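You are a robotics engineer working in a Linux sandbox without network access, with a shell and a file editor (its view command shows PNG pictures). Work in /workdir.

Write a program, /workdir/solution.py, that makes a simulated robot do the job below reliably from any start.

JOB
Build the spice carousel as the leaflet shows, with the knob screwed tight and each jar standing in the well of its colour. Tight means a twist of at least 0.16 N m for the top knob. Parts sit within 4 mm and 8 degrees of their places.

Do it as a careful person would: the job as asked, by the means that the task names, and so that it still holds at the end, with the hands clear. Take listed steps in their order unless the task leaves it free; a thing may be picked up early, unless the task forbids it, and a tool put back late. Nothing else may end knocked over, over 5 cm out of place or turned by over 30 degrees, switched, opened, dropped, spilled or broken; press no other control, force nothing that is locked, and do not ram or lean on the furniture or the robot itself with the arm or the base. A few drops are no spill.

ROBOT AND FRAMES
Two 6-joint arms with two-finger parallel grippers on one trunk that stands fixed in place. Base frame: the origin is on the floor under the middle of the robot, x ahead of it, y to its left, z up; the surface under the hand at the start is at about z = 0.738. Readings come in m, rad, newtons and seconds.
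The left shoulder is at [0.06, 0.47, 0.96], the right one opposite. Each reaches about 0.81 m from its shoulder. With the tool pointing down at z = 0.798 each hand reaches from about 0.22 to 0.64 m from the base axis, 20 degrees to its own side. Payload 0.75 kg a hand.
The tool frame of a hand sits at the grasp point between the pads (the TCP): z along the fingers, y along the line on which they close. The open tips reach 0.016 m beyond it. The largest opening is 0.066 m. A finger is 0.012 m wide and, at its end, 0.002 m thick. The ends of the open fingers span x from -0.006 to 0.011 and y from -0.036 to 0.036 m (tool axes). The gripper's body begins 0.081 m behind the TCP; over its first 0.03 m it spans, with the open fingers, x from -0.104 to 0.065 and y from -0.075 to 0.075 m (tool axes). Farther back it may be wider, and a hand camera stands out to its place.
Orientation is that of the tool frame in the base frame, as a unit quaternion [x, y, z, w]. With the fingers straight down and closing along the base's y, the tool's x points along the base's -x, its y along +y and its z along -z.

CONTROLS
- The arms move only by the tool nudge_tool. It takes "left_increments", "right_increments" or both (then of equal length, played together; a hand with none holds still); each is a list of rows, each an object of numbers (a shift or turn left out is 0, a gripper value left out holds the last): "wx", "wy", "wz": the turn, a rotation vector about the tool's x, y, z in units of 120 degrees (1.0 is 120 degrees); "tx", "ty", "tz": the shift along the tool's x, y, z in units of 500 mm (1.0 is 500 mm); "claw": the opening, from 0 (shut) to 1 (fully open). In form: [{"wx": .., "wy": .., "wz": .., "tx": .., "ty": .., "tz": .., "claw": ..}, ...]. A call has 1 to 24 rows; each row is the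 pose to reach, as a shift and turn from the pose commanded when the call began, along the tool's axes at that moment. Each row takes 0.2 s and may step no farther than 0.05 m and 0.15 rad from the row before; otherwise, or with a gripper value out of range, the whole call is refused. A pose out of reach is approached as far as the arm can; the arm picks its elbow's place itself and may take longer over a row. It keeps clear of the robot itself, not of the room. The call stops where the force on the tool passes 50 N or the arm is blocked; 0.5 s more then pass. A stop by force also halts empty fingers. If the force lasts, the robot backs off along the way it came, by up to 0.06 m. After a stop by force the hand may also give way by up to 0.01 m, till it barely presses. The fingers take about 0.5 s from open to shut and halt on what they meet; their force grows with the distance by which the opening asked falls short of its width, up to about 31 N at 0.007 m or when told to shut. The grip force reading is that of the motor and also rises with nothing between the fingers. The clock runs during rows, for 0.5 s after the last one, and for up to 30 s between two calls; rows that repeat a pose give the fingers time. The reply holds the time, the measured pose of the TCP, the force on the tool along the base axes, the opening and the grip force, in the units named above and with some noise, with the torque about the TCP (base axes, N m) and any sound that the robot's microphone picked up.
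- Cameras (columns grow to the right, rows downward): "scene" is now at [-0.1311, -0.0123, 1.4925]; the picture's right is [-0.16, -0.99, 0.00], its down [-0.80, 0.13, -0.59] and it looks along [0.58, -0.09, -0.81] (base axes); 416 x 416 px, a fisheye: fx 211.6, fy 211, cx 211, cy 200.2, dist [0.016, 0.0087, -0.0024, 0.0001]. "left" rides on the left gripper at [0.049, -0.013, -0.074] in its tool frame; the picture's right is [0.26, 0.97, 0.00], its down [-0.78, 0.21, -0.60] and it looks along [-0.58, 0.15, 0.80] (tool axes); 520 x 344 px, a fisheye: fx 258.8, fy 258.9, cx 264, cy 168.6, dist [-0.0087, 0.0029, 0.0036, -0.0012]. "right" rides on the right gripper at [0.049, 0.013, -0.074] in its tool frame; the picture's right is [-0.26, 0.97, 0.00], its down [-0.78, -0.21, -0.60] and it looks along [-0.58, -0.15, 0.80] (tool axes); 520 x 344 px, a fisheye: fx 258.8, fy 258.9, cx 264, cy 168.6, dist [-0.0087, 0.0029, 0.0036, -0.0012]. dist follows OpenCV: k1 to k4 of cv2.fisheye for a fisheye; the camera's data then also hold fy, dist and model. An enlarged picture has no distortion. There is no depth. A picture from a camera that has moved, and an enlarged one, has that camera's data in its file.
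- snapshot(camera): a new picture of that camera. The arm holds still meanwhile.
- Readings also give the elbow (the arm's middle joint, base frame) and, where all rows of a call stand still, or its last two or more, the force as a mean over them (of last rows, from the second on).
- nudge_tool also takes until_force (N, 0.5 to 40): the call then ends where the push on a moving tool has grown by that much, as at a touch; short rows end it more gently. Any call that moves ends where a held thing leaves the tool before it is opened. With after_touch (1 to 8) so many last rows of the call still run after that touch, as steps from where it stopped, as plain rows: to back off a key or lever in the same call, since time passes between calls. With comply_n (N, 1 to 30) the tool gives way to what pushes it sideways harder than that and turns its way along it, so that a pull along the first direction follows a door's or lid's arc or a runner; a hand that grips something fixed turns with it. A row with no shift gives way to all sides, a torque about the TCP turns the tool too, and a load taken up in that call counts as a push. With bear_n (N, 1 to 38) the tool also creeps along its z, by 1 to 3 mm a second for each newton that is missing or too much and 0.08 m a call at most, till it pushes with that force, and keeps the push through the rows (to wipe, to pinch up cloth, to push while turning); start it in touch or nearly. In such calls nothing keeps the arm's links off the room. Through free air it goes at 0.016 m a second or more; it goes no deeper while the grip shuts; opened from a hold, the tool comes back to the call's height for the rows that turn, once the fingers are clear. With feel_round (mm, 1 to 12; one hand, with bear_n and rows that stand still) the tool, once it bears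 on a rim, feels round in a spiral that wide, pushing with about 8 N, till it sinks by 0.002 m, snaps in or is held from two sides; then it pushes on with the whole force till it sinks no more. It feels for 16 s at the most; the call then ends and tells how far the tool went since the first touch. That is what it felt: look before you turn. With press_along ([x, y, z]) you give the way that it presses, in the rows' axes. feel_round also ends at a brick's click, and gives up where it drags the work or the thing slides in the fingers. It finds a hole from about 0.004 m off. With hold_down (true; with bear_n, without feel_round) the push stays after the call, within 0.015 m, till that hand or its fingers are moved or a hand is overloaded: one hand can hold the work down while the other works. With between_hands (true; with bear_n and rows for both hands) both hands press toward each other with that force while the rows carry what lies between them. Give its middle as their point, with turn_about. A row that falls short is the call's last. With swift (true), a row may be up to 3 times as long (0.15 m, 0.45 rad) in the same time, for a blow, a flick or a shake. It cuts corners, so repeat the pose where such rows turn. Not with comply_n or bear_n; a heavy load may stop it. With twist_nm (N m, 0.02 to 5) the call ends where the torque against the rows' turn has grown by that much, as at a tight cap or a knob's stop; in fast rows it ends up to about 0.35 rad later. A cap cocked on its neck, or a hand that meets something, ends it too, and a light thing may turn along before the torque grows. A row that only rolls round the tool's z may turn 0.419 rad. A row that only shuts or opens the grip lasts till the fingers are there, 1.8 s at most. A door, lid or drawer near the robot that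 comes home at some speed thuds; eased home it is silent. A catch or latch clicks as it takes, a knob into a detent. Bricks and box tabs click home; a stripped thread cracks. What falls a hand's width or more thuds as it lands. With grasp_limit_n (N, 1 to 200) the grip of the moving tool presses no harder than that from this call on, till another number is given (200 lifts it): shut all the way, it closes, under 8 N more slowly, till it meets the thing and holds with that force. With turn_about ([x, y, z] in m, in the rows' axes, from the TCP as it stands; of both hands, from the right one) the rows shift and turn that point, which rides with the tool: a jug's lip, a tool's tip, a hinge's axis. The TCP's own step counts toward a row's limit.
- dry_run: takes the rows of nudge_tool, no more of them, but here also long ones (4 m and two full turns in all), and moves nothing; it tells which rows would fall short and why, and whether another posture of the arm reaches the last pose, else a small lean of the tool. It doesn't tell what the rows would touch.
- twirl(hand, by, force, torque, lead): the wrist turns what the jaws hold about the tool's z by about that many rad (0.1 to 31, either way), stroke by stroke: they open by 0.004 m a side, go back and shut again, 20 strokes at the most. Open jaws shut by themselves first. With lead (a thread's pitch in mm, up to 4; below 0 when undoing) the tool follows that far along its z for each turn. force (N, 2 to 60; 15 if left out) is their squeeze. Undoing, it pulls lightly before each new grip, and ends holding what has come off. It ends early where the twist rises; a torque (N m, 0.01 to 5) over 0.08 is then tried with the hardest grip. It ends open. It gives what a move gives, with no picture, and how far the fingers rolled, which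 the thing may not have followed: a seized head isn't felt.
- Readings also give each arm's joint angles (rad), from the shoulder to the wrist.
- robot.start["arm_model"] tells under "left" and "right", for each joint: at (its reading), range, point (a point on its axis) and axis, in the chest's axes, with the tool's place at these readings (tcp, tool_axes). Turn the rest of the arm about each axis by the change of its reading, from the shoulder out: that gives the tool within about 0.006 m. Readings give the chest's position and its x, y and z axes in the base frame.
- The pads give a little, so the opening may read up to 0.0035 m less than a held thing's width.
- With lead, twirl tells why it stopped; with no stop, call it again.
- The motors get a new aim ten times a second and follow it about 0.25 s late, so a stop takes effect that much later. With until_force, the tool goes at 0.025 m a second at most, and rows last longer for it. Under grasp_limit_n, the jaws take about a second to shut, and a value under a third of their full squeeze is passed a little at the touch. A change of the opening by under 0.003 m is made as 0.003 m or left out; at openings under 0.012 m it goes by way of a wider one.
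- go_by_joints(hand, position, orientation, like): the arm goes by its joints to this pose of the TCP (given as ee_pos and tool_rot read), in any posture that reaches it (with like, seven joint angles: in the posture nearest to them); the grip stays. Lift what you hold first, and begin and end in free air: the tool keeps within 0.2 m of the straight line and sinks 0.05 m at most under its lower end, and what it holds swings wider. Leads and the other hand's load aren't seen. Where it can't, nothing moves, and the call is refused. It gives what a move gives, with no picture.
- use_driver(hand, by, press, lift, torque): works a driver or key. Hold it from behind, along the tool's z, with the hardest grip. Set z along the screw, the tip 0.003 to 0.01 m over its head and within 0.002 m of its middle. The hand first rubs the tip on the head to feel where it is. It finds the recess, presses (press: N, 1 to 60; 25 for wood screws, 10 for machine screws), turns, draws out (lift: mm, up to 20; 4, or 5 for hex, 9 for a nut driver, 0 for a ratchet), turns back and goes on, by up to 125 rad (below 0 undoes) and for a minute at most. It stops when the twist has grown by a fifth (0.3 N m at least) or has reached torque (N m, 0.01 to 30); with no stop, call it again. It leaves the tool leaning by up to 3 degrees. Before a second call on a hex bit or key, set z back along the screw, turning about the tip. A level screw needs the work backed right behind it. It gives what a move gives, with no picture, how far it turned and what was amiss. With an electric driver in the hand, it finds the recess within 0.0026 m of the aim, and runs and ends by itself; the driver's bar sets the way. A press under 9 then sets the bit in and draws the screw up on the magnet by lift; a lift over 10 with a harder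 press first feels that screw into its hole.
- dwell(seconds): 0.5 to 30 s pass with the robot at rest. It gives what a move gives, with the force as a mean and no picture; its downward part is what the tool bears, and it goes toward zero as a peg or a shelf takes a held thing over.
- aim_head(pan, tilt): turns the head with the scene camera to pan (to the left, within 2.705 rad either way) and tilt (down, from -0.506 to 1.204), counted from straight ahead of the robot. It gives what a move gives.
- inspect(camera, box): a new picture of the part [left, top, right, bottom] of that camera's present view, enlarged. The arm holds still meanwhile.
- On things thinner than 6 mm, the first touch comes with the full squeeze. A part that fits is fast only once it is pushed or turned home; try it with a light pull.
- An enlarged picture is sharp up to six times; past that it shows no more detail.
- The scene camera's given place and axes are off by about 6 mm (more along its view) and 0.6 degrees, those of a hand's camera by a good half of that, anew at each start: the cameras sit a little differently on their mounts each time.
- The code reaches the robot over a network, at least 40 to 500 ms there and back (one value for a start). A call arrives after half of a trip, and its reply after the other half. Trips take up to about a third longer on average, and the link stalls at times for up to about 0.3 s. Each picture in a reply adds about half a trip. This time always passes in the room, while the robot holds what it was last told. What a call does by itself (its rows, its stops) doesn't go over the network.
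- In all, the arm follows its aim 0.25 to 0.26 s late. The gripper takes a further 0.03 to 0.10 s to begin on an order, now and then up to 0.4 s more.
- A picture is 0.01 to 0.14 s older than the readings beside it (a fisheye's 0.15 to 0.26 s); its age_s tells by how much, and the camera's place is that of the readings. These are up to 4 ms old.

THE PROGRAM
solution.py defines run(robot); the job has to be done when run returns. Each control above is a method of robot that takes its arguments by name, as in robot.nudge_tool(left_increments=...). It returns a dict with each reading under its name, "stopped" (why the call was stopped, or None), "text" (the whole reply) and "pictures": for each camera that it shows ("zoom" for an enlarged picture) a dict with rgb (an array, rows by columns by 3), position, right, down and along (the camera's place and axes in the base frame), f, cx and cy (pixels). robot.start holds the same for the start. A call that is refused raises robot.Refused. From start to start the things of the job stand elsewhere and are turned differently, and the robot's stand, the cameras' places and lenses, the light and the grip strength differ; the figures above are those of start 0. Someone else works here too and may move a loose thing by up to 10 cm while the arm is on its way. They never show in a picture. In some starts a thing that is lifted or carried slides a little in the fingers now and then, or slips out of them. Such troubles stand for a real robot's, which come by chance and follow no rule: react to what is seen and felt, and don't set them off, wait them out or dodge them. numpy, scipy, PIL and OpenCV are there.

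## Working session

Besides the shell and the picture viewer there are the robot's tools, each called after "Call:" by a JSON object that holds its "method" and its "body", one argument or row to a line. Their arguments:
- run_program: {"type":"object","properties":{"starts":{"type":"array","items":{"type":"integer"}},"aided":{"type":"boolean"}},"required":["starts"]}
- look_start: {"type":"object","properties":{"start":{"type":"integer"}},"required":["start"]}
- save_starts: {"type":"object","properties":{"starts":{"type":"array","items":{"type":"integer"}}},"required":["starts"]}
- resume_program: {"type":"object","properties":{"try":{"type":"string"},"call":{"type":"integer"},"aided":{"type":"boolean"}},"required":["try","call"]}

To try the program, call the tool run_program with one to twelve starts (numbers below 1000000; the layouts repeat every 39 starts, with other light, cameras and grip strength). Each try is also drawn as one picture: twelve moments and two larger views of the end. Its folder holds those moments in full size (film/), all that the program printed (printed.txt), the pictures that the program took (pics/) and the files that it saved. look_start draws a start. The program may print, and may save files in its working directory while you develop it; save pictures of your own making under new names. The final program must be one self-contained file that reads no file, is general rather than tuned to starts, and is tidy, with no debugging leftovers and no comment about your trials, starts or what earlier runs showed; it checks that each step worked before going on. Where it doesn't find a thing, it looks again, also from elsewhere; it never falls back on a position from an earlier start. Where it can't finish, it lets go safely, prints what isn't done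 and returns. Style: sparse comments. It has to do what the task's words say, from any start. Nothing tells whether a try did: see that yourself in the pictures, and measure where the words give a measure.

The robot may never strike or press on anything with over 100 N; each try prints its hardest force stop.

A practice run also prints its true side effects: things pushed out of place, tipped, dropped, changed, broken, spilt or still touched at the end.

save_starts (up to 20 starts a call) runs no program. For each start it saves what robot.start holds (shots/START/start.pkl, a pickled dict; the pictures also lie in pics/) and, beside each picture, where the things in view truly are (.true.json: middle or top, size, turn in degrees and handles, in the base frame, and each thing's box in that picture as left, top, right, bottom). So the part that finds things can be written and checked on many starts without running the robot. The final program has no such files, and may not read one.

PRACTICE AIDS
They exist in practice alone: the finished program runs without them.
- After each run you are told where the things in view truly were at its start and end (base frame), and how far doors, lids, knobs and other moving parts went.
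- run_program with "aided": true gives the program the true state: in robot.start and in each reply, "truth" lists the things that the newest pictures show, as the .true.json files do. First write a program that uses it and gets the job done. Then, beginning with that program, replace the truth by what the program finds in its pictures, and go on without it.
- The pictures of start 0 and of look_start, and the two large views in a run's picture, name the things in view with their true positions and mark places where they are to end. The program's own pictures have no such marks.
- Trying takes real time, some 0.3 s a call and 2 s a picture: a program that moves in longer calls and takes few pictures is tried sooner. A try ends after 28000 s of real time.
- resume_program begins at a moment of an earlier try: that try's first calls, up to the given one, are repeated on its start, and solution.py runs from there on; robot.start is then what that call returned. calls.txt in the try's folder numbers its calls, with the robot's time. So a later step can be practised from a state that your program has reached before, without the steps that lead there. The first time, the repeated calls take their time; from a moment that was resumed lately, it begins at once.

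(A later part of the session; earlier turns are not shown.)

View /workdir/dev/m.png

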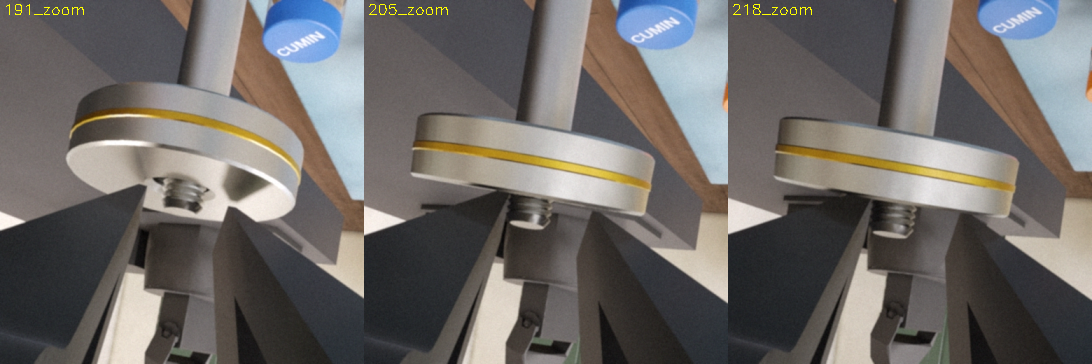

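```bash
cd /workdir && ls && ls src dev runs && wc -l src/* && cat dev/build.sh && cat src/p1_geometry.py src/p4_robot.py
```

```text
dev
pics
runs
shots
solution.py
src
start0
dev:
a.txt
b.txt
build.sh
cal1.pkl
col.pkl
e1.py
fit0.py
kin0.py
lay.py
lay1.png
lay2.png
lib0.py
load.py
m.png
m2.png
mont.py
t1.py
t10.py
t11.py
t12.py
t13.py
t2.py
t3.py
t4.py
t5.py
t6.py
t7.py
t8.py
t9.py
trace.py
wrap.py
x1.py

runs:
002_start1
004_start0
005_start0
005_start1
006_start0
007_start0
007_start5
007_start9
008_start9
009_start9
010_start1
011_start51
011_start52
011_start53
011_start55
011_start57
011_start59
011_start62
011_start66
011_start70
011_start75
012_start1
013_start1
014_start1
015_start1

src:
p1_geometry.py
p2_vision.py
p3_finder.py
p4_robot.py
p5_planner.py
p6_worker.py
p7_job.py
  344 src/p1_geometry.py
  245 src/p2_vision.py
  162 src/p3_finder.py
  218 src/p4_robot.py
  191 src/p5_planner.py
  109 src/p6_worker.py
  194 src/p7_job.py
 1463 total
#!/bin/bash
# build.sh final | build.sh dev [extra.py...]   (RESUME="('path',n)")
cd /workdir
if [ "$1" = final ]; then cat src/p[0-9]*.py > solution.py; exit; fi
shift
( cat src/p[0-9]*.py; for f in "$@"; do echo; cat $f; done; echo "RESUME=${RESUME:-None}"; cat dev/wrap.py ) > solution.py
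"""Builds the spice carousel in the leaflet's order.

All parts are found and measured by fitting their outlines to the pictures; the same
fit calibrates the arms and cameras. One hand carries a part while the other watches.
"""
import functools
import itertools
from collections import namedtuple

import cv2
import numpy as np
from numpy.linalg import inv, norm
from scipy.optimize import linear_sum_assignment
from scipy.spatial import ConvexHull, cKDTree
from scipy.spatial.transform import Rotation

MM = 1e-3
DEG = np.pi / 180
X, Y, Z = np.eye(3)


class Trouble(Exception):
    """A step did not work; it may after a new look at the table."""


# ---------------------------------------------------------------- poses

def pose(shift=(0, 0, 0), turn=(0, 0, 0)):
    shift, turn = np.broadcast_arrays(np.asarray(shift, float), np.asarray(turn, float))
    out = np.zeros(shift.shape[:-1] + (4, 4))
    out[..., :3, :3] = Rotation.from_rotvec(turn.reshape(-1, 3).copy()).as_matrix().reshape(turn.shape + (3,))
    out[..., :3, 3] = shift
    out[..., 3, 3] = 1
    return out


def about(axis, angle):
    return pose(turn=np.multiply.outer(angle, axis))


def origin(frame):
    return frame[..., :3, 3]


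def axis_of(frame):
    return frame[..., :3, 2]


def turn_of(frame):
    return Rotation.from_matrix(frame[..., :3, :3]).as_rotvec()


def tilt_of(frame):
    return np.arccos(np.clip(frame[..., 2, 2], -1, 1))


def apply(frame, points):
    return points @ np.swapaxes(frame[..., :3, :3], -1, -2) + origin(frame)[..., None, :]


def shifted(frame, by):
    return pose(by) @ frame


def unit(vectors):
    return vectors / (norm(vectors, axis=-1, keepdims=True) + 1e-12)


def bearing_of(vector):
    return np.arctan2(vector[..., 1], vector[..., 0])


def level(angle):
    return np.stack([np.cos(angle), np.sin(angle), np.zeros_like(angle)], -1)


def upright(frame, at):
    """The frame set on the point `at` with its z turned straight up the shortest way."""
    out = pose(turn=unit(np.cross(axis_of(frame), Z)) * tilt_of(frame)) @ frame
    out[:3, 3] = at
    return out


def spread(xy=0.0, z=0.0, tilt=0.0, yaw=0.0):
    """Standard deviations of a pose, from mm and degrees."""
    return np.array([xy * MM, xy * MM, z * MM, tilt * DEG, tilt * DEG, yaw * DEG])


class Frame:
    def __init__(self, parent=None, local=None):
        self.parent = parent
        self.local = np.eye(4) if local is None else local

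    @property
    def pose(self):
        return self.local if self.parent is None else self.parent.pose @ self.local

    @property
    def at(self):
        return origin(self.pose).copy()

    def attach(self, parent, where=None):
        where = self.pose if where is None else where
        self.parent, self.local = parent, inv(parent.pose) @ where

    def lineage(self):
        return [self] + (self.parent.lineage() if self.parent else [])

    def adjoint(self):
        """Maps a small move in this frame's axes to a twist about the base's origin."""
        axes = self.pose[:3, :3]
        return np.block([[axes, np.cross(self.at, axes.T).T], [np.zeros((3, 3)), axes]])


# ---------------------------------------------------------------- the kit

LOWER = ('red', 'yellow', 'green', 'blue', 'white')
UPPER = ('orange', 'purple', 'black', 'pink')
WELLS = {'large tray': dict(zip(LOWER, 56 * level(np.arange(5) * 72 * DEG))),
         'small tray': dict(zip(UPPER, 48 * level(np.arange(4) * 90 * DEG)))}
WELL_FLOOR, WELL_RIM, FOOT_TOP, THREAD_PITCH = 5.0, 13.1, 20.2, 1.25


def tray_tubes(kind, radius, height):
    wells = [(x, y, 25.3, 21.8, WELL_FLOOR, WELL_RIM, 'tbh') for x, y, _ in WELLS[kind].values()]
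    return [(0, 0, 14, 5.2, WELL_FLOOR, height, 'tsh'), (0, 0, radius, 0, 0, WELL_FLOOR, 'tb')] + wells


# Upright tubes: x, y, outer and inner radius, bottom, top (mm, before the kit's scale is
# measured) and which edges show: top, bottom, sides, hole. The first tube is the one to grip.
TUBES = {
    'foot': [(0, 0, 4.95, 0, FOOT_TOP, 203.5, 's'), (0, 0, 3.9, 0, 204, 217.6, 'ts'),
             (0, 0, 66, 0, 0, 8, 'tbs'), (0, 0, 42, 0, 8, 13, ''), (0, 0, 22, 0, 13, 18, '')],
    'bearing': [(0, 0, 20.7, 5.3, 0, 9.9, 'tbsh')],
    'large tray': tray_tubes('large tray', 85.5, 34.1),
    'column': [(0, 0, 13.6, 5.3, 0, 62, 'tbsh')],
    'small tray': tray_tubes('small tray', 77.5, 78),
    'knob': [(0, 0, 15, 0, 9, 19.8, 'ts'), (0, 0, 16, 0, 3, 9, 'b'), (0, 0, 9, 0, 0, 3, '')],
    'jar': [(0, 0, 20.8, 0, 55, 67.7, 'tbs'), (0, 0, 20.9, 0, 12, 40, 's'), (0, 0, 20, 0, 0, 55, '')],
}


class Thing(Frame):
    def __init__(self, kind, colour=None):
        super().__init__()
        self.kind, self.colour = kind, colour
        self.name = f'{colour} {kind}' if colour else kind
        self.shape = np.array([tube[:6] for tube in TUBES[kind]]) * MM
        self.edges = [tube[6] for tube in TUBES[kind]]
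        self.scale = 1.0

    @property
    def tubes(self):
        return self.shape * self.scale

    @property
    def height(self):
        return self.tubes[:, 5].max()

    @property
    def radius(self):
        return self.tubes[:, 2].max()

    @property
    def grip_width(self):
        return 2 * self.tubes[0, 2]

    @property
    def middle(self):
        return self.at + axis_of(self.pose) * self.height / 2

    @property
    def top(self):
        return self.at + axis_of(self.pose) * self.height

    @property
    def bulk(self):
        return np.hypot(self.radius, self.height / 2)

    def outline(self, eye, spacing):
        """Edge points and their tangents in the thing's own frame, as seen from `eye` there."""
        points, tangents = [], []
        for (x, y, outer, inner, low, high), edges in zip(self.tubes, self.edges):
            centre = np.array([x, y, 0])
            for edge, radius, z in (('t', outer, high), ('b', outer, low), ('h', inner, high), ('h', inner, low)):
                if edge not in edges:
                    continue
                count = int(np.clip(2 * np.pi * radius / spacing, 10, 140))
                out = level(np.arange(count) * 2 * np.pi / count)
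                rim = centre + radius * out + z * Z
                wall_shows = (((eye - rim) * out).sum(1) > 0) == (edge != 'h')
                face_shows = eye[2] > z if z == high else eye[2] < z
                keep = wall_shows != face_shows
                if edge == 'h' and radius < 0.01:
                    keep[:] = face_shows
                points.append(rim[keep])
                tangents.append(np.cross(Z, out[keep]))
            away = norm((eye - centre)[:2])
            if 's' in edges and away > 1.2 * outer:
                count = int(min((high - low) * away / norm(eye) / spacing, 50))
                heights = low + (high - low) * (np.arange(count) + 0.5) / max(count, 1)
                for side in (1, -1):
                    foot = centre + outer * level(bearing_of(eye - centre) + side * np.arccos(outer / away))
                    points.append(foot + np.outer(heights, Z))
                    tangents.append(np.tile(Z, (count, 1)))
        return np.vstack(points), np.vstack(tangents)

    def hides(self, points, eye):
        back = inv(self.pose)
        points = apply(back, points)[:, None]
        ray = apply(back, eye[None]) - points + 1e-9
        x, y, outer, inner, low, high = (self.tubes + np.array([0, 0, -1, 1, 1, -1]) * 0.3 * MM).T
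        px, py = points[..., 0] - x, points[..., 1] - y
        flat = ray[..., 0] ** 2 + ray[..., 1] ** 2
        nearest = -(px * ray[..., 0] + py * ray[..., 1]) / flat
        wide, narrow = (np.sqrt(np.maximum(nearest ** 2 - (px ** 2 + py ** 2 - r ** 2) / flat, 0))
                        for r in (outer, inner))
        ends = (np.array([low, high])[:, None] - points[..., 2]) / ray[..., 2]
        enter = np.maximum(np.maximum(nearest - wide, ends.min(0)), 0)
        leave = np.minimum(np.minimum(nearest + wide, ends.max(0)), 1)
        return ((enter < leave) & ((enter < nearest - narrow) | (leave > nearest + narrow))).any(1)

    def distance(self, points):
        points = apply(inv(self.pose), points)[..., None, :]
        x, y, outer, _, low, high = self.tubes.T
        across = np.hypot(points[..., 0] - x, points[..., 1] - y) - outer
        along = np.maximum(low - points[..., 2], points[..., 2] - high)
        outside = np.hypot(np.maximum(across, 0), np.maximum(along, 0))
        return (outside + np.minimum(np.maximum(across, along), 0)).min(-1)

    def pieces(self):
        """Points on each convex piece, in the thing's own frame."""
        for x, y, outer, _, low, high in self.tubes:
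            ring = [x, y, 0] + outer * level(np.arange(0, 2 * np.pi, min(0.012 / outer, 0.53)))
            yield np.vstack([ring + z * Z for z in np.linspace(low, high, 2 + int((high - low) / 0.025))])

    def skin(self):
        return np.vstack(list(self.pieces()))


class Leaflet(Thing):
    """The A3 sheet that leans on its stand; its origin is the middle of the lower edge."""
    height, radius, bulk = 0.265, 0.21, 0.3
    corners = np.array([[0, -210, 4], [0, 210, 4], [152, 210, 265], [152, -210, 265]]) * MM

    def __init__(self):
        Frame.__init__(self)
        self.kind = self.name = 'leaflet'
        self.colour = None

    def outline(self, eye, spacing):
        sides = np.roll(self.corners, -1, 0) - self.corners
        shares = np.linspace(0.02, 0.98, 35)[:, None, None]
        return np.vstack(self.corners + shares * sides), np.tile(unit(sides), (len(shares), 1))

    def hides(self, points, eye):
        return np.zeros(len(points), bool)

    def distance(self, points):
        points = apply(inv(self.pose), points)
        facing = unit(np.cross(self.corners[2] - self.corners[1], Y))
        return np.max([points @ facing, abs(points[..., 1]) - self.radius, points[..., 2] - self.height], 0) - 0.008

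    def pieces(self):
        yield self.outline(None, None)[0]


# ---------------------------------------------------------------- the robot's build

UPPER_ARM, ELBOW_OFFSET, FOREARM, HAND = 0.30585, 0.19595, 0.3, 0.1997
JOINT_LOW = np.array([-3.0, -1.2, 0.42, -2.8, 0.2, -2.9])
JOINT_HIGH = np.array([3.0, 1.2, 2.85, 2.8, 2.12, 2.9])
FULL_OPENING, FINGERTIP = 0.066, 0.016


def box(xs, ys, zs):
    return np.array(list(itertools.product(xs, ys, zs))) * MM


@functools.lru_cache(maxsize=None)
def hand_blocks(side, opening_mm):
    """Corners of the convex blocks that make up a hand, in tool axes; the camera is last."""
    half = opening_mm / 2
    knuckle = box((-26, 26), (half + 6, half + 27), [-45])
    finger = [np.vstack([box((-6, 6), (half, half + 2.5), [16]), knuckle]),
              np.vstack([knuckle, box((-20, 20), (half + 6, half + 26), [-81])])]
    bracket = np.vstack([box([-30], (-22, 22), (-116, -140)), box([-107], (-23, 23), (-104, -135))])
    return finger + [block * [1, -1, 1] for block in finger] + [
        box((-20, 20), (-75, 75), (-80, -96)), box((-28, 31), (-75, 75), (-94, -101)),
        box((-33, 24), (-26, 26), (-100, -220)), bracket,
        box((25, 65), (side * 14 - 13, side * 14 + 13), (-65, -88))]


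@functools.lru_cache(maxsize=None)
def hand_skin(side, opening_mm):
    points = []
    for block in hand_blocks(side, opening_mm):
        corners = block.reshape(2, 2, 2, 3)
        sizes = [norm(np.diff(corners, axis=k), axis=-1).max() for k in range(3)]
        grid = np.array(list(itertools.product(*[np.linspace(0, 1, 2 + int(s / 0.014)) for s in sizes])))
        grid = grid[(grid % 1 == 0).any(1)]
        shares = np.stack([1 - grid, grid], -1)
        points.append(np.einsum('na,nb,nc,abcd->nd', shares[:, 0], shares[:, 1], shares[:, 2], corners))
    return np.vstack(points)


def shoulder_of(side):
    """`side` is 1 for the right arm and -1 for the left."""
    return np.array([0.06, -0.47 * side, 0.96])


def forward(side, joints):
    """The elbow, the wrist and the tool's pose."""
    waist, shoulder, elbow, roll, pitch, spin = np.moveaxis(joints, -1, 0)
    base = pose(shoulder_of(side)) @ about(Z, side * waist)
    elbow = base @ about(Y, shoulder + ELBOW_OFFSET) @ pose(UPPER_ARM * Z) @ about(Y, elbow - ELBOW_OFFSET)
    wrist = elbow @ pose(FOREARM * Z) @ about(Z, side * roll) @ about(Y, pitch) @ about(Z, side * spin)
    return origin(elbow), origin(wrist), wrist @ pose(HAND * Z)


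def inverse(side, tool):
    reach = origin(tool) - HAND * axis_of(tool) - shoulder_of(side)
    length, heading = norm(reach, axis=-1), bearing_of(reach)
    bend = np.arccos(np.clip((length ** 2 - UPPER_ARM ** 2 - FOREARM ** 2) / (2 * UPPER_ARM * FOREARM), -1, 1))
    lift = np.arccos(reach[..., 2] / length) - np.arctan2(FOREARM * np.sin(bend), UPPER_ARM + FOREARM * np.cos(bend))
    wrist = about(Y, -lift - bend) @ about(Z, -heading) @ tool
    return np.stack([side * heading, lift - ELBOW_OFFSET, bend + ELBOW_OFFSET,
                     side * np.arctan2(wrist[..., 1, 2], wrist[..., 0, 2]), tilt_of(wrist),
                     side * np.arctan2(wrist[..., 2, 1], -wrist[..., 2, 0])], -1)


def joint_loads(joints):
    """Roughly the torque of the arm's own weight on each joint."""
    _, shoulder, elbow, roll, pitch, _ = np.moveaxis(joints, -1, 0)
    slope = shoulder + elbow
    hand = np.sin(slope) * np.cos(pitch) + np.cos(slope) * np.sin(pitch) * np.cos(roll)
    loads = np.zeros_like(joints)
    loads[..., 2] = 3.4 * np.sin(slope) + 0.6 * hand
    loads[..., 1] = 6.2 * np.sin(shoulder + ELBOW_OFFSET) + loads[..., 2]
    loads[..., 3] = -0.6 * np.sin(slope) * np.sin(pitch) * np.sin(roll)
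    loads[..., 4] = 0.6 * (np.cos(slope) * np.sin(pitch) + np.sin(slope) * np.cos(pitch) * np.cos(roll))
    return loads


# ---------------------------------------------------------------- driving the robot

class Link:
    """The robot and its newest readings."""

    def __init__(self, robot):
        self.robot, self.readings = robot, dict(robot.start)

    def call(self, control, **arguments):
        try:
            reply = getattr(self.robot, control)(**arguments)
        except self.robot.Refused as refusal:
            raise Trouble(f'{control} was refused: {refusal}') from refusal
        self.readings.update(reply)
        return reply


class Camera:
    """A camera with the errors of whatever carries it."""

    def look(self):
        self.wide = self.view_of(self.link.call('snapshot', camera=self.name)['pictures'][self.name])
        return self.wide

    def enlarge(self, point, radius):
        """An enlarged picture of a ball in the last full one."""
        wide = self.wide
        half = int(np.clip(wide.focal[0] * np.arctan2(radius, norm(point - wide.at)), 22, 160))
        left, top = np.clip(wide.project(point) - half, 0, wide.size - 2 * half).astype(int).tolist()
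        reply = self.link.call('inspect', camera=self.name, box=[left, top, left + 2 * half, top + 2 * half])
        return self.view_of(reply['pictures']['zoom'])


class Head(Camera):
    name = 'scene'
    error_doubt = spread(6, 10, 0.6, 0.6)

    def __init__(self, link, arms):
        self.link, self.arms, self.error = link, arms, np.zeros(6)

    def camera_pose(self, view, error):
        return view.given @ pose(error[..., :3], error[..., 3:])

    def view_of(self, picture):
        return View(picture, self, blocks=[block for arm in self.arms for block in arm.hand() + arm.limbs()])


class Lag:
    """Learns how far each joint rests from its aim, by its load and the way it came."""
    noise = np.array([1, 1.2, 1.5, 3, 3, 3]) * 1e-3

    def __init__(self):
        self.weights = np.array([[0, -3, 0, 0], [8, -3, 1.7, -1.7], [8, -4, 0, 0],
                                 [0, -2, 0, 0], [2, -3, 0, 0], [0, -3, 0, 0]]) * 1e-3
        self.doubt = np.tile(np.diag([3e-3, 2e-3, 7e-4, 7e-4]) ** 2, (6, 1, 1))

    @staticmethod
    def features(joints, ways):
        loads = joint_loads(joints)
        return np.stack([np.ones_like(ways), ways, loads, ways * abs(loads)], -1)

    def __call__(self, joints, ways):
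        return (self.features(joints, ways) * self.weights).sum(-1)

    def learn(self, joints, ways, lags, moved):
        features, surprise = self.features(joints, ways), lags - self(joints, ways)
        self.doubt[:, 0, 0] += 5e-4 ** 2
        for k in np.flatnonzero(moved | (surprise * ways < 0)):
            reach = self.doubt[k] @ features[k]
            gain = reach / (features[k] @ reach + self.noise[k] ** 2)
            self.weights[k] += gain * surprise[k]
            self.doubt[k] -= np.outer(gain, reach)


class Arm(Frame, Camera):
    """As a frame, the true pose of the tool. The errors are those of the joints' zeros,
    their sag under load, the shoulder's place and the camera's seat."""
    error_doubt = np.r_[np.array([1.2, 1.2, 1.2, 3, 3, 3, 0, 0.05, 0.15, 0.3, 0.3, 0]) * DEG,
                        np.full(3, 6 * MM), spread(3, 4, 0.3, 0.3)]

    def __init__(self, link, name):
        super().__init__()
        self.link, self.name, self.side = link, name, 1 if name == 'right' else -1
        self.error, self.lag = np.zeros(len(self.error_doubt)), Lag()
        self.error[7:9] = 0.02 * DEG, 0.15 * DEG
        self.shoulder = shoulder_of(self.side)
        self.mount = inv(self.read_pose()) @ given_pose(link.readings['pictures'][name])
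        self.rest = inverse(self.side, pose(self.shoulder + [0.25, 0, 0.15], np.pi * Y))
        self.lose_aim()

    def reading(self, what):
        return np.array(self.link.readings[f'{self.name}_{what}'])

    def read_pose(self):
        return pose(self.reading('ee_pos'), Rotation.from_quat(self.reading('tool_rot')).as_rotvec())

    def read(self):
        self.joints = inverse(self.side, self.read_pose())
        self.opening = float(self.reading('width'))
        self.local = self.tool_at(self.joints)

    def lose_aim(self):
        self.read()
        self.ways, self.aim_known = np.zeros(6), False
        self.aim = self.joints - self.lag(self.joints, self.ways)

    def tool_at(self, joints, error=None):
        error = self.error if error is None else error
        true = joints + error[..., :6] + error[..., 6:12] * joint_loads(joints)
        return shifted(forward(self.side, true)[2], error[..., 12:15])

    def joints_for(self, tool):
        joints = inverse(self.side, shifted(tool, -self.error[12:15])) - self.error[:6]
        return joints - self.error[6:12] * joint_loads(joints - self.error[6:12] * joint_loads(joints))

    def reach(self, points):
        return norm((points - self.shoulder - self.error[12:15])[..., :2], axis=-1)

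    def camera_pose(self, view, error):
        seat = inv(forward(self.side, view.joints)[2]) @ view.given
        return self.tool_at(view.joints, error) @ seat @ pose(error[..., 15:18], error[..., 18:])

    def hand(self):
        return [apply(self.pose, block) for block in hand_blocks(self.side, round(self.opening / MM))]

    def limbs(self):
        elbow, wrist, _ = forward(self.side, self.joints + self.error[:6])
        cube = box(*[(-40, 40)] * 3)
        return [np.vstack([elbow + cube, end + cube]) for end in (self.shoulder, wrist)]

    def view_of(self, picture):
        return View(picture, self, self.joints, self.hand()[:-1])

    def act(self, control, **arguments):
        reply = self.link.call(control, **arguments)
        self.read()
        if reply['stopped']:
            self.lose_aim()
            raise Trouble(f'the {self.name} arm stopped: {reply["stopped"]}')
        return reply

    def look(self):
        self.act('dwell', seconds=0.8)
        return super().look()

    def send(self, aims, claw=None, **options):
        moves = inv(forward(self.side, self.aim)[2]) @ forward(self.side, aims)[2]
        values = np.hstack([origin(moves) / 0.5, turn_of(moves) / (120 * DEG)])
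        rows = [dict(zip(('tx', 'ty', 'tz', 'wx', 'wy', 'wz'), row)) for row in values.tolist()]
        if claw is not None:
            rows[0]['claw'] = claw
        self.act('nudge_tool', **{f'{self.name}_increments': rows}, **options)
        self.aim = aims[-1]

    def follow(self, legs, pace=0.028, learn=True):
        """Goes along legs of joint angles by `pace` metres a row, with the joints' lag made up for."""
        path = self.joints[None]
        for leg in legs:
            path = np.vstack([path, paced(self.side, np.vstack([path[-1], leg]), pace, 0.1)])
        path = path[1:]
        aims, ways, turned_at = [], self.ways, path[0]
        for here, there in zip(path, path[1:]):
            onward = np.where(abs(there - here) > 4e-4, np.sign(there - here), ways)
            if (onward != ways)[:3].any() and pace < 0.02:
                aims.append(here - self.lag(here, onward))
            ways, turned_at = onward, np.where(onward != ways, here, turned_at)
            aims.append(there - self.lag(there, ways))
        for first in range(0, len(aims), 24):
            self.send(np.array(aims[first:first + 24]))
        self.ways = ways
        if learn and self.aim_known:
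            self.lag.learn(self.joints, ways, self.joints - self.aim, (self.joints - turned_at) * ways > 2e-3)

    def line(self, start, goal):
        """Joint angles along the straight way between two poses of the tool."""
        move = inv(start) @ goal
        shares = np.linspace(0, 1, 2 + int(norm(origin(move)) / 0.01 + norm(turn_of(move)) / 0.05))[:, None]
        return self.joints_for(start @ pose(shares * origin(move), shares * turn_of(move)))

    def slide(self, goal, pace=0.008, learn=True):
        self.follow([self.line(self.pose, goal)[1:]], pace, learn)

    def miss(self, goal, point):
        return (apply(goal, point[None]) - apply(self.pose, point[None]))[0]

    def settle(self, goal, point=0.01 * Z, within=0.5 * MM):
        """Corrects the pose till this point of the tool stands over its goal."""
        for _ in range(6):
            miss = self.miss(goal, point)
            if norm(miss[:2]) < within and abs(miss[2]) < 2 * within:
                return
            self.slide(goal)

    def set_opening(self, opening, **options):
        self.send(np.tile(self.aim, (3, 1)), float(np.clip(opening / FULL_OPENING, 0, 1)), **options)

    def find_aim(self):
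        """Gives the motors a known aim again, at the place of rest."""
        rest = forward(self.side, self.rest)[2]
        self.act('go_by_joints', hand=self.name, position=origin(rest).tolist(),
                 orientation=Rotation.from_matrix(rest[:3, :3]).as_quat().tolist(),
                 like=np.insert(self.rest, 2, 0).tolist())
        self.aim, self.aim_known = self.rest, True


def paced(side, corners, shift, turn):
    """A path of joint angles cut into even steps of at most this shift and turn."""
    fine = np.vstack([np.linspace(here, there, 2 + int(abs(there - here).max() / 0.05))[:-1]
                      for here, there in zip(corners, corners[1:])] + [corners[-1]])
    tools = forward(side, fine)[2]
    moves = inv(tools[:-1]) @ tools[1:]
    costs = np.max([norm(origin(moves), axis=1) / shift, norm(turn_of(moves), axis=1) / turn,
                    abs(np.diff(fine, axis=0)).max(1) / turn], 0)
    spent = np.r_[0, np.cumsum(costs + 1e-9)]
    steps = np.linspace(0, spent[-1], 2 + int(spent[-1]))
    return np.column_stack([np.interp(steps, spent, joint) for joint in fine.T])
```

```bash
cd /workdir && cat src/p7_job.py && cat dev/x1.py dev/trace.py dev/wrap.py
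```

```text
# ---------------------------------------------------------------- the job

STACK = ('bearing', 'large tray', 'column', 'small tray', 'knob')
STEPS = ('bearing', 'large tray', *LOWER, 'column', 'small tray', 'knob', *UPPER)
HOVER = 0.015


class Builder(Looker):
    def locate(self, arm, thing):
        before = thing.at
        if not self.track([arm.look()], thing, spread(3, yaw=2 * (thing.kind in WELLS))):
            raise Trouble(f'the {thing.name} is no longer where it was')
        return thing.at - before

    def grip(self, thing, hold):
        arm, tool = hold.arm, hold.tool
        arm.set_opening(thing.grip_width + TAKE_SLACK)
        self.travel(arm, backed(tool, STAND_OFF))
        for distance in (0.025, 0):
            tool = shifted(tool, self.locate(arm, thing))
            arm.slide(backed(tool, distance))
        arm.settle(tool, within=0.8 * MM)
        arm.set_opening(0)
        if not -5 * MM < arm.opening - thing.grip_width < 4 * MM:
            raise Trouble(f'the fingers missed the {thing.name}')
        thing.attach(arm)
        thing.local[1, 3] = 0

    def take(self, thing, hold):
        self.grip(thing, hold)
        hold.arm.slide(raised(hold.arm.pose, 0.025))
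        self.gauge(hold.arm, thing)

    def gauge(self, arm, thing):
        """Measures how a thing sits in the hand."""
        views = [arm.look()]
        if not self.track(views, thing, spread(1.5, 1.5, 2, 2 * (thing.kind in WELLS))):
            raise Trouble(f'the {thing.name} does not sit well in the hand')
        return views

    def tool_for(self, thing, spot):
        """The tool's pose that stands the held thing upright on this spot."""
        return upright(thing.pose, spot) @ inv(thing.local)

    def release(self, arm, thing, support):
        arm.set_opening(thing.grip_width + RELEASE_SLACK)
        thing.attach(support, upright(thing.pose, self.seat_of(thing) if support is not self.scene.table else
                                      np.r_[thing.at[:2], support.at[2]]))
        arm.slide(backed(arm.pose, STAND_OFF), 0.012)

    def support_of(self, thing):
        if thing.colour:
            return self.scene.parts['large tray' if thing.colour in LOWER else 'small tray']
        return self.scene.foot

    def seat_of(self, thing):
        scene, support = self.scene, self.support_of(thing)
        if thing.colour:
            return origin(support.pose @ pose((WELLS[support.kind][thing.colour] + WELL_FLOOR * Z) * scene.mm))
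        below = STACK[:STACK.index(thing.kind)]
        return support.at + (FOOT_TOP * scene.mm + sum(scene.parts[kind].height for kind in below)) * Z

    def set_down(self, thing, hold):
        arm = hold.arm
        self.travel(arm, raised(hold.tool, 0.025))
        self.gauge(arm, thing)
        tool = self.tool_for(thing, origin(hold.place))
        arm.slide(raised(tool, 6 * MM))
        arm.slide(tool, 0.003, learn=False)
        self.release(arm, thing, self.scene.table)

    def clear_away(self, thing, keep_clear, onward=None, depth=0):
        """Moves a thing to a free spot, and first whatever is in the way of that."""
        for _ in range(4 if depth < 3 else 0):
            move = self.planner.relay(thing, keep_clear, onward) if onward else self.planner.aside(thing, keep_clear)
            if not move:
                break
            if not move.take.blockers:
                self.take(thing, move.take)
                return self.set_down(thing, move.put)
            self.clear_away(move.take.blockers[0], np.vstack([keep_clear, move.take.swept]), depth=depth + 1)
        raise Trouble(f'there is no way to move the {thing.name}')

    def place_foot(self):
        """Slides the foot to where both arms can work on it; it is too heavy to lift."""
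        scene, planner, foot = self.scene, self.planner, self.scene.foot
        spot = planner.work_spots()[0]
        for blocker in spot.blockers:
            if blocker.distance(spot.ground).min() < 0.01:
                self.clear_away(blocker, spot.ground)
        while norm(spot.at - foot.at) > 0.012:
            hold = planner.drag(spot.at - foot.at)
            if hold.blockers:
                self.clear_away(hold.blockers[0], np.vstack([spot.ground, hold.swept]))
                continue
            arm = hold.arm
            self.grip(foot, hold)
            for _ in range(3):
                if norm((spot.at - foot.at)[:2]) > 4 * MM:
                    arm.slide(shifted(arm.pose, spot.at - foot.at), 0.006, learn=False)
            self.release(arm, foot, scene.table)
            self.locate(arm, foot)

    def thread_on(self, thing, hold):
        scene, arm, foot = self.scene, hold.arm, self.scene.foot
        self.travel(arm, raised(hold.tool, foot.top[2] + HOVER - origin(hold.place)[2]))
        views = self.gauge(arm, thing)
        self.track(views, foot, spread(1))
        arm.slide(self.tool_for(thing, foot.top + 8 * MM * Z))
        tool = self.tool_for(thing, foot.top + 4 * MM * Z)
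        arm.settle(tool, origin(thing.local))
        self.gauge(arm, thing)
        self.ease(arm, raised(tool, -11 * MM))
        self.gauge(arm, thing)
        if not self.ease(arm, raised(tool, -4 * MM - 14 * scene.mm - 6 * MM)):
            raise Trouble('caught')
        self.gauge(arm, thing)
        seated = shifted(tool, self.seat_of(thing) - foot.top - 4 * MM * Z)
        drop = arm.at[2] - origin(seated)[2]
        for height in np.linspace(drop, 0, 2 + int(drop / 0.018))[1:]:
            if not self.ease(arm, raised(seated, height), 0.006, 5 * MM):
                raise Trouble('jammed')
        self.gauge(arm, thing)
        self.release(arm, thing, foot)

    def ease(self, arm, tool, pace=0.003, short=2.5 * MM):
        """Lowers the hand to a pose, working it to and fro if it catches; tells whether it got there."""
        arm.slide(tool, pace, learn=False)
        for count in range(10):
            if arm.at[2] - origin(tool)[2] < short:
                return True
            aside = (1.2 + 0.3 * count) * MM * level(count * 70 * DEG)
            arm.follow(arm.joints_for(shifted(tool, np.outer([1, -1, 0], aside))), 0.002, learn=False)
        return False

    def set_in_well(self, jar, hold):
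        arm, tray = hold.arm, self.support_of(jar)
        self.travel(arm, raised(hold.tool, 0.025))
        views = self.gauge(arm, jar)
        self.track(views, tray, spread(1, yaw=3))
        tool = self.tool_for(jar, self.seat_of(jar))
        arm.slide(raised(tool, 14 * MM))
        arm.settle(raised(tool, 12 * MM), origin(jar.local))
        if not self.ease(arm, tool):
            raise Trouble('jar caught')
        self.gauge(arm, jar)
        self.release(arm, jar, tray)

    def screw_on(self, knob, hold):
        scene, arm, foot = self.scene, hold.arm, self.scene.foot
        self.travel(arm, raised(hold.tool, foot.top[2] + HOVER - origin(hold.place)[2]))
        views = self.gauge(arm, knob)
        self.track(views, foot, spread(1))
        tool = self.tool_for(knob, foot.top + 4 * MM * Z)
        arm.slide(raised(tool, 3 * MM))
        arm.settle(tool, origin(knob.local))
        arm.slide(raised(tool, -7 * MM), 0.002, learn=False)
        self.gauge(arm, knob)
        for _ in range(4):
            print(arm.act('twirl', hand=arm.name, by=25, force=15, torque=0.25, lead=THREAD_PITCH * scene.foot.scale)['text'][-400:])
            arm.look()
        arm.lose_aim()
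        self.release(arm, knob, foot)

    def bring(self, thing):
        scene, planner = self.scene, self.planner
        for _ in range(6):
            seat, keep_clear = self.seat_of(thing), planner.surround(scene.foot.at)
            rise = 0.025 if thing.colour else scene.foot.top[2] + HOVER - seat[2]
            puts = planner.puts(thing, pose(seat), rise, itertools.product(self.arms, [0] if thing.kind == 'knob' else LEANS))
            if not puts:
                break
            move = planner.pair(planner.takes(thing, thing.pose, {lean for _, lean in puts}), puts)
            if not move:
                self.clear_away(thing, keep_clear, puts)
            elif move.take.blockers or move.put.blockers:
                blocker = (move.take.blockers + move.put.blockers)[0]
                self.clear_away(blocker, np.vstack([keep_clear, move.take.swept, move.put.swept]))
            else:
                self.take(thing, move.take)
                return {'jar': self.set_in_well, 'knob': self.screw_on}.get(thing.kind, self.thread_on)(thing, move.put)
        raise Trouble(f'the {thing.name} cannot be brought to its place')

    def build(self):
        self.first_survey()
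        self.place_foot()
        for step in STEPS:
            self.bring({**self.scene.parts, **self.scene.jars}[step])
        for arm in self.arms:
            self.rest(arm)


def run(robot):
    Builder(robot).build()
_ease=Builder.ease
def ease(self,arm,tool,*a,**k):
    if len(REC.log)<148: return _ease(self,arm,tool,*a,**k)
    b=self.scene.parts['bearing']
    def shot(z=0):
        arm.look()
        if z: arm.enlarge(apply(arm.pose,PAD[None])[0]-.01*Z,.03)
        t=REC.truth['thrust bearing'];print(t['centre'],t['tilt'],t['yaw'],REC.truth['carousel foot']['centre'],arm.at[2].round(4),arm.reading('mean force'))
    arm.slide(raised(tool,6*MM),.002,learn=False)
    arm.set_opening(b.grip_width+.008)
    tool=shifted(tool,4*MM*unit(axis_of(tool)*[1,1,0])*0)
    arm.slide(raised(tool,22*MM));arm.set_opening(.015)
    for i,d in enumerate((14,9,4,-1,-6,-11,-16,-21,-26)):
        arm.slide(raised(tool,d*MM),.003,learn=False);shot(i in(0,4,8))
    raise Trouble('x')
Builder.ease=ease

# ---- dev trace
_NAMES={'carousel foot':'foot','thrust bearing':'bearing','wooden column':'column','large carousel tray':'large tray','small carousel tray':'small tray','top knob':'knob'}
_NAMES.update({s+' jar':c+' jar' for s,c in zip('paprika turmeric oregano cumin ginger cayenne sumac cloves nutmeg'.split(),LOWER+UPPER)})
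_TF=None;_DEPTH=[0];HOOK=None
def _tr(*a):
    global _TF
    _TF=_TF or open('trace.txt','w')
    print(len(REC.log),' '*_DEPTH[0],*a,file=_TF,flush=True)
def _truth(t):
    for k,v in REC.truth.items():
        if _NAMES.get(k)==t.name: return f"| truth d {((t.middle-v['centre'])*1e3).round(1)} tilt {v['tilt']}"
    return ''
def _desc(x):
    if isinstance(x,(Thing,Arm)): return x.name
    if isinstance(x,Hold): return f'{x.arm.name} lean {(np.pi-tilt_of(x.tool))/DEG:.0f} at {origin(x.place).round(3).tolist()} cost {x.cost:.1f}'
    return ''
def _wrap(cls,name):
    f=getattr(cls,name,None)
    if not f: return
    def g(s,*a,**k):
        _tr(name,*map(_desc,a));_DEPTH[0]+=1
        try: return f(s,*a,**k)
        except Trouble as e:
            if not getattr(e,'told',0): e.told=1;_tr('TROUBLE',e)
            raise
        finally: _DEPTH[0]-=1
    setattr(cls,name,g)
for _n in 'first_survey survey grip set_down clear_away place_foot thread_on set_in_well screw_on bring recover'.split(): _wrap(Builder,_n)
_track=Looker.track
def _track2(s,views,frame,doubt,*a,**k):
    b=frame.pose;r=_track(s,views,frame,doubt,*a,**k);m=s.scene.match(views[:1],s.scene.riding(frame))
    _tr('track',frame.name,'in',getattr(frame.parent,'name','table'),'by',views[0].rig.name,'ok' if r else 'LOST','m %.2f sh %.1f'%m,'moved',((frame.at-origin(b))*1e3).round(1),(turn_of(frame.pose@inv(b))/DEG).round(1),'tilt %.1f'%(tilt_of(frame.pose)/DEG),'h %.1f'%((frame.at[2]-s.scene.table.at[2])*1e3),_truth(frame))
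    if HOOK: HOOK(s,views,frame)
    return r
Looker.track=_track2
_follow=Arm.follow
def _follow2(s,legs,pace=0.028,learn=True):
    _follow(s,legs,pace,learn)
    if not learn: _tr('wiggle' if len(legs)>1 else 'slide',(s.miss(s.tool_at(np.atleast_2d(legs[-1])[-1]),PAD)*1e3).round(1),'F',s.reading('wrist_force'))
Arm.follow=_follow2
_settle=Arm.settle
def _settle2(s,goal,point=PAD,**k):
    n=len(REC.log);r=_settle(s,goal,point,**k);_tr('settle',len(REC.log)-n,(s.miss(goal,point)*1e3).round(1));return r
Arm.settle=_settle2
_open=Arm.set_opening
def _open2(s,o,**k):
    _open(s,o,**k)
    if o==0:_tr('shut',s.opening,s.reading('gripper_force'))
Arm.set_opening=_open2


# ---- dev wrapper
import pickle as _pk, time as _time, traceback as _tb, os as _os
np.set_printoptions(precision=2,suppress=True,linewidth=200)
class _Rec:
    def __init__(s,robot,old=None,upto=0):
        s.r=robot;s.Refused=robot.Refused;s.old=old[1][:upto] if old else [];s.start=old[0] if old else robot.start;s.log=[];s.truth={}
    def __getattr__(s,n):
        def f(**k):
            if len(s.log)<len(s.old):
                e=s.old[len(s.log)];assert e[0]==n,(len(s.log),e[0],n);r=e[2]
            else:
                try: r=getattr(s.r,n)(**k)
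                except s.Refused as x: r=str(x)
            s.log.append((n,k,r))
            if isinstance(r,str): raise s.Refused(r)
            s.truth.update({t['name']:t for t in r.get('truth',[])})
            return r
        return f
_run=run
def run(robot):
    global REC
    REC=_Rec(robot,*( (_pk.load(open(RESUME[0],'rb')),RESUME[1]) if RESUME else ()))
    try: _run(REC)
    except Exception as x: print([(f.name,f.lineno) for f in _tb.extract_tb(x.__traceback__) if f.name!='g'][2:],repr(x)[:300])
    finally:
        _pk.dump((REC.start,REC.log),open('log.pkl','wb'));print('calls',len(REC.log),'cpu',round(_time.process_time()))
```

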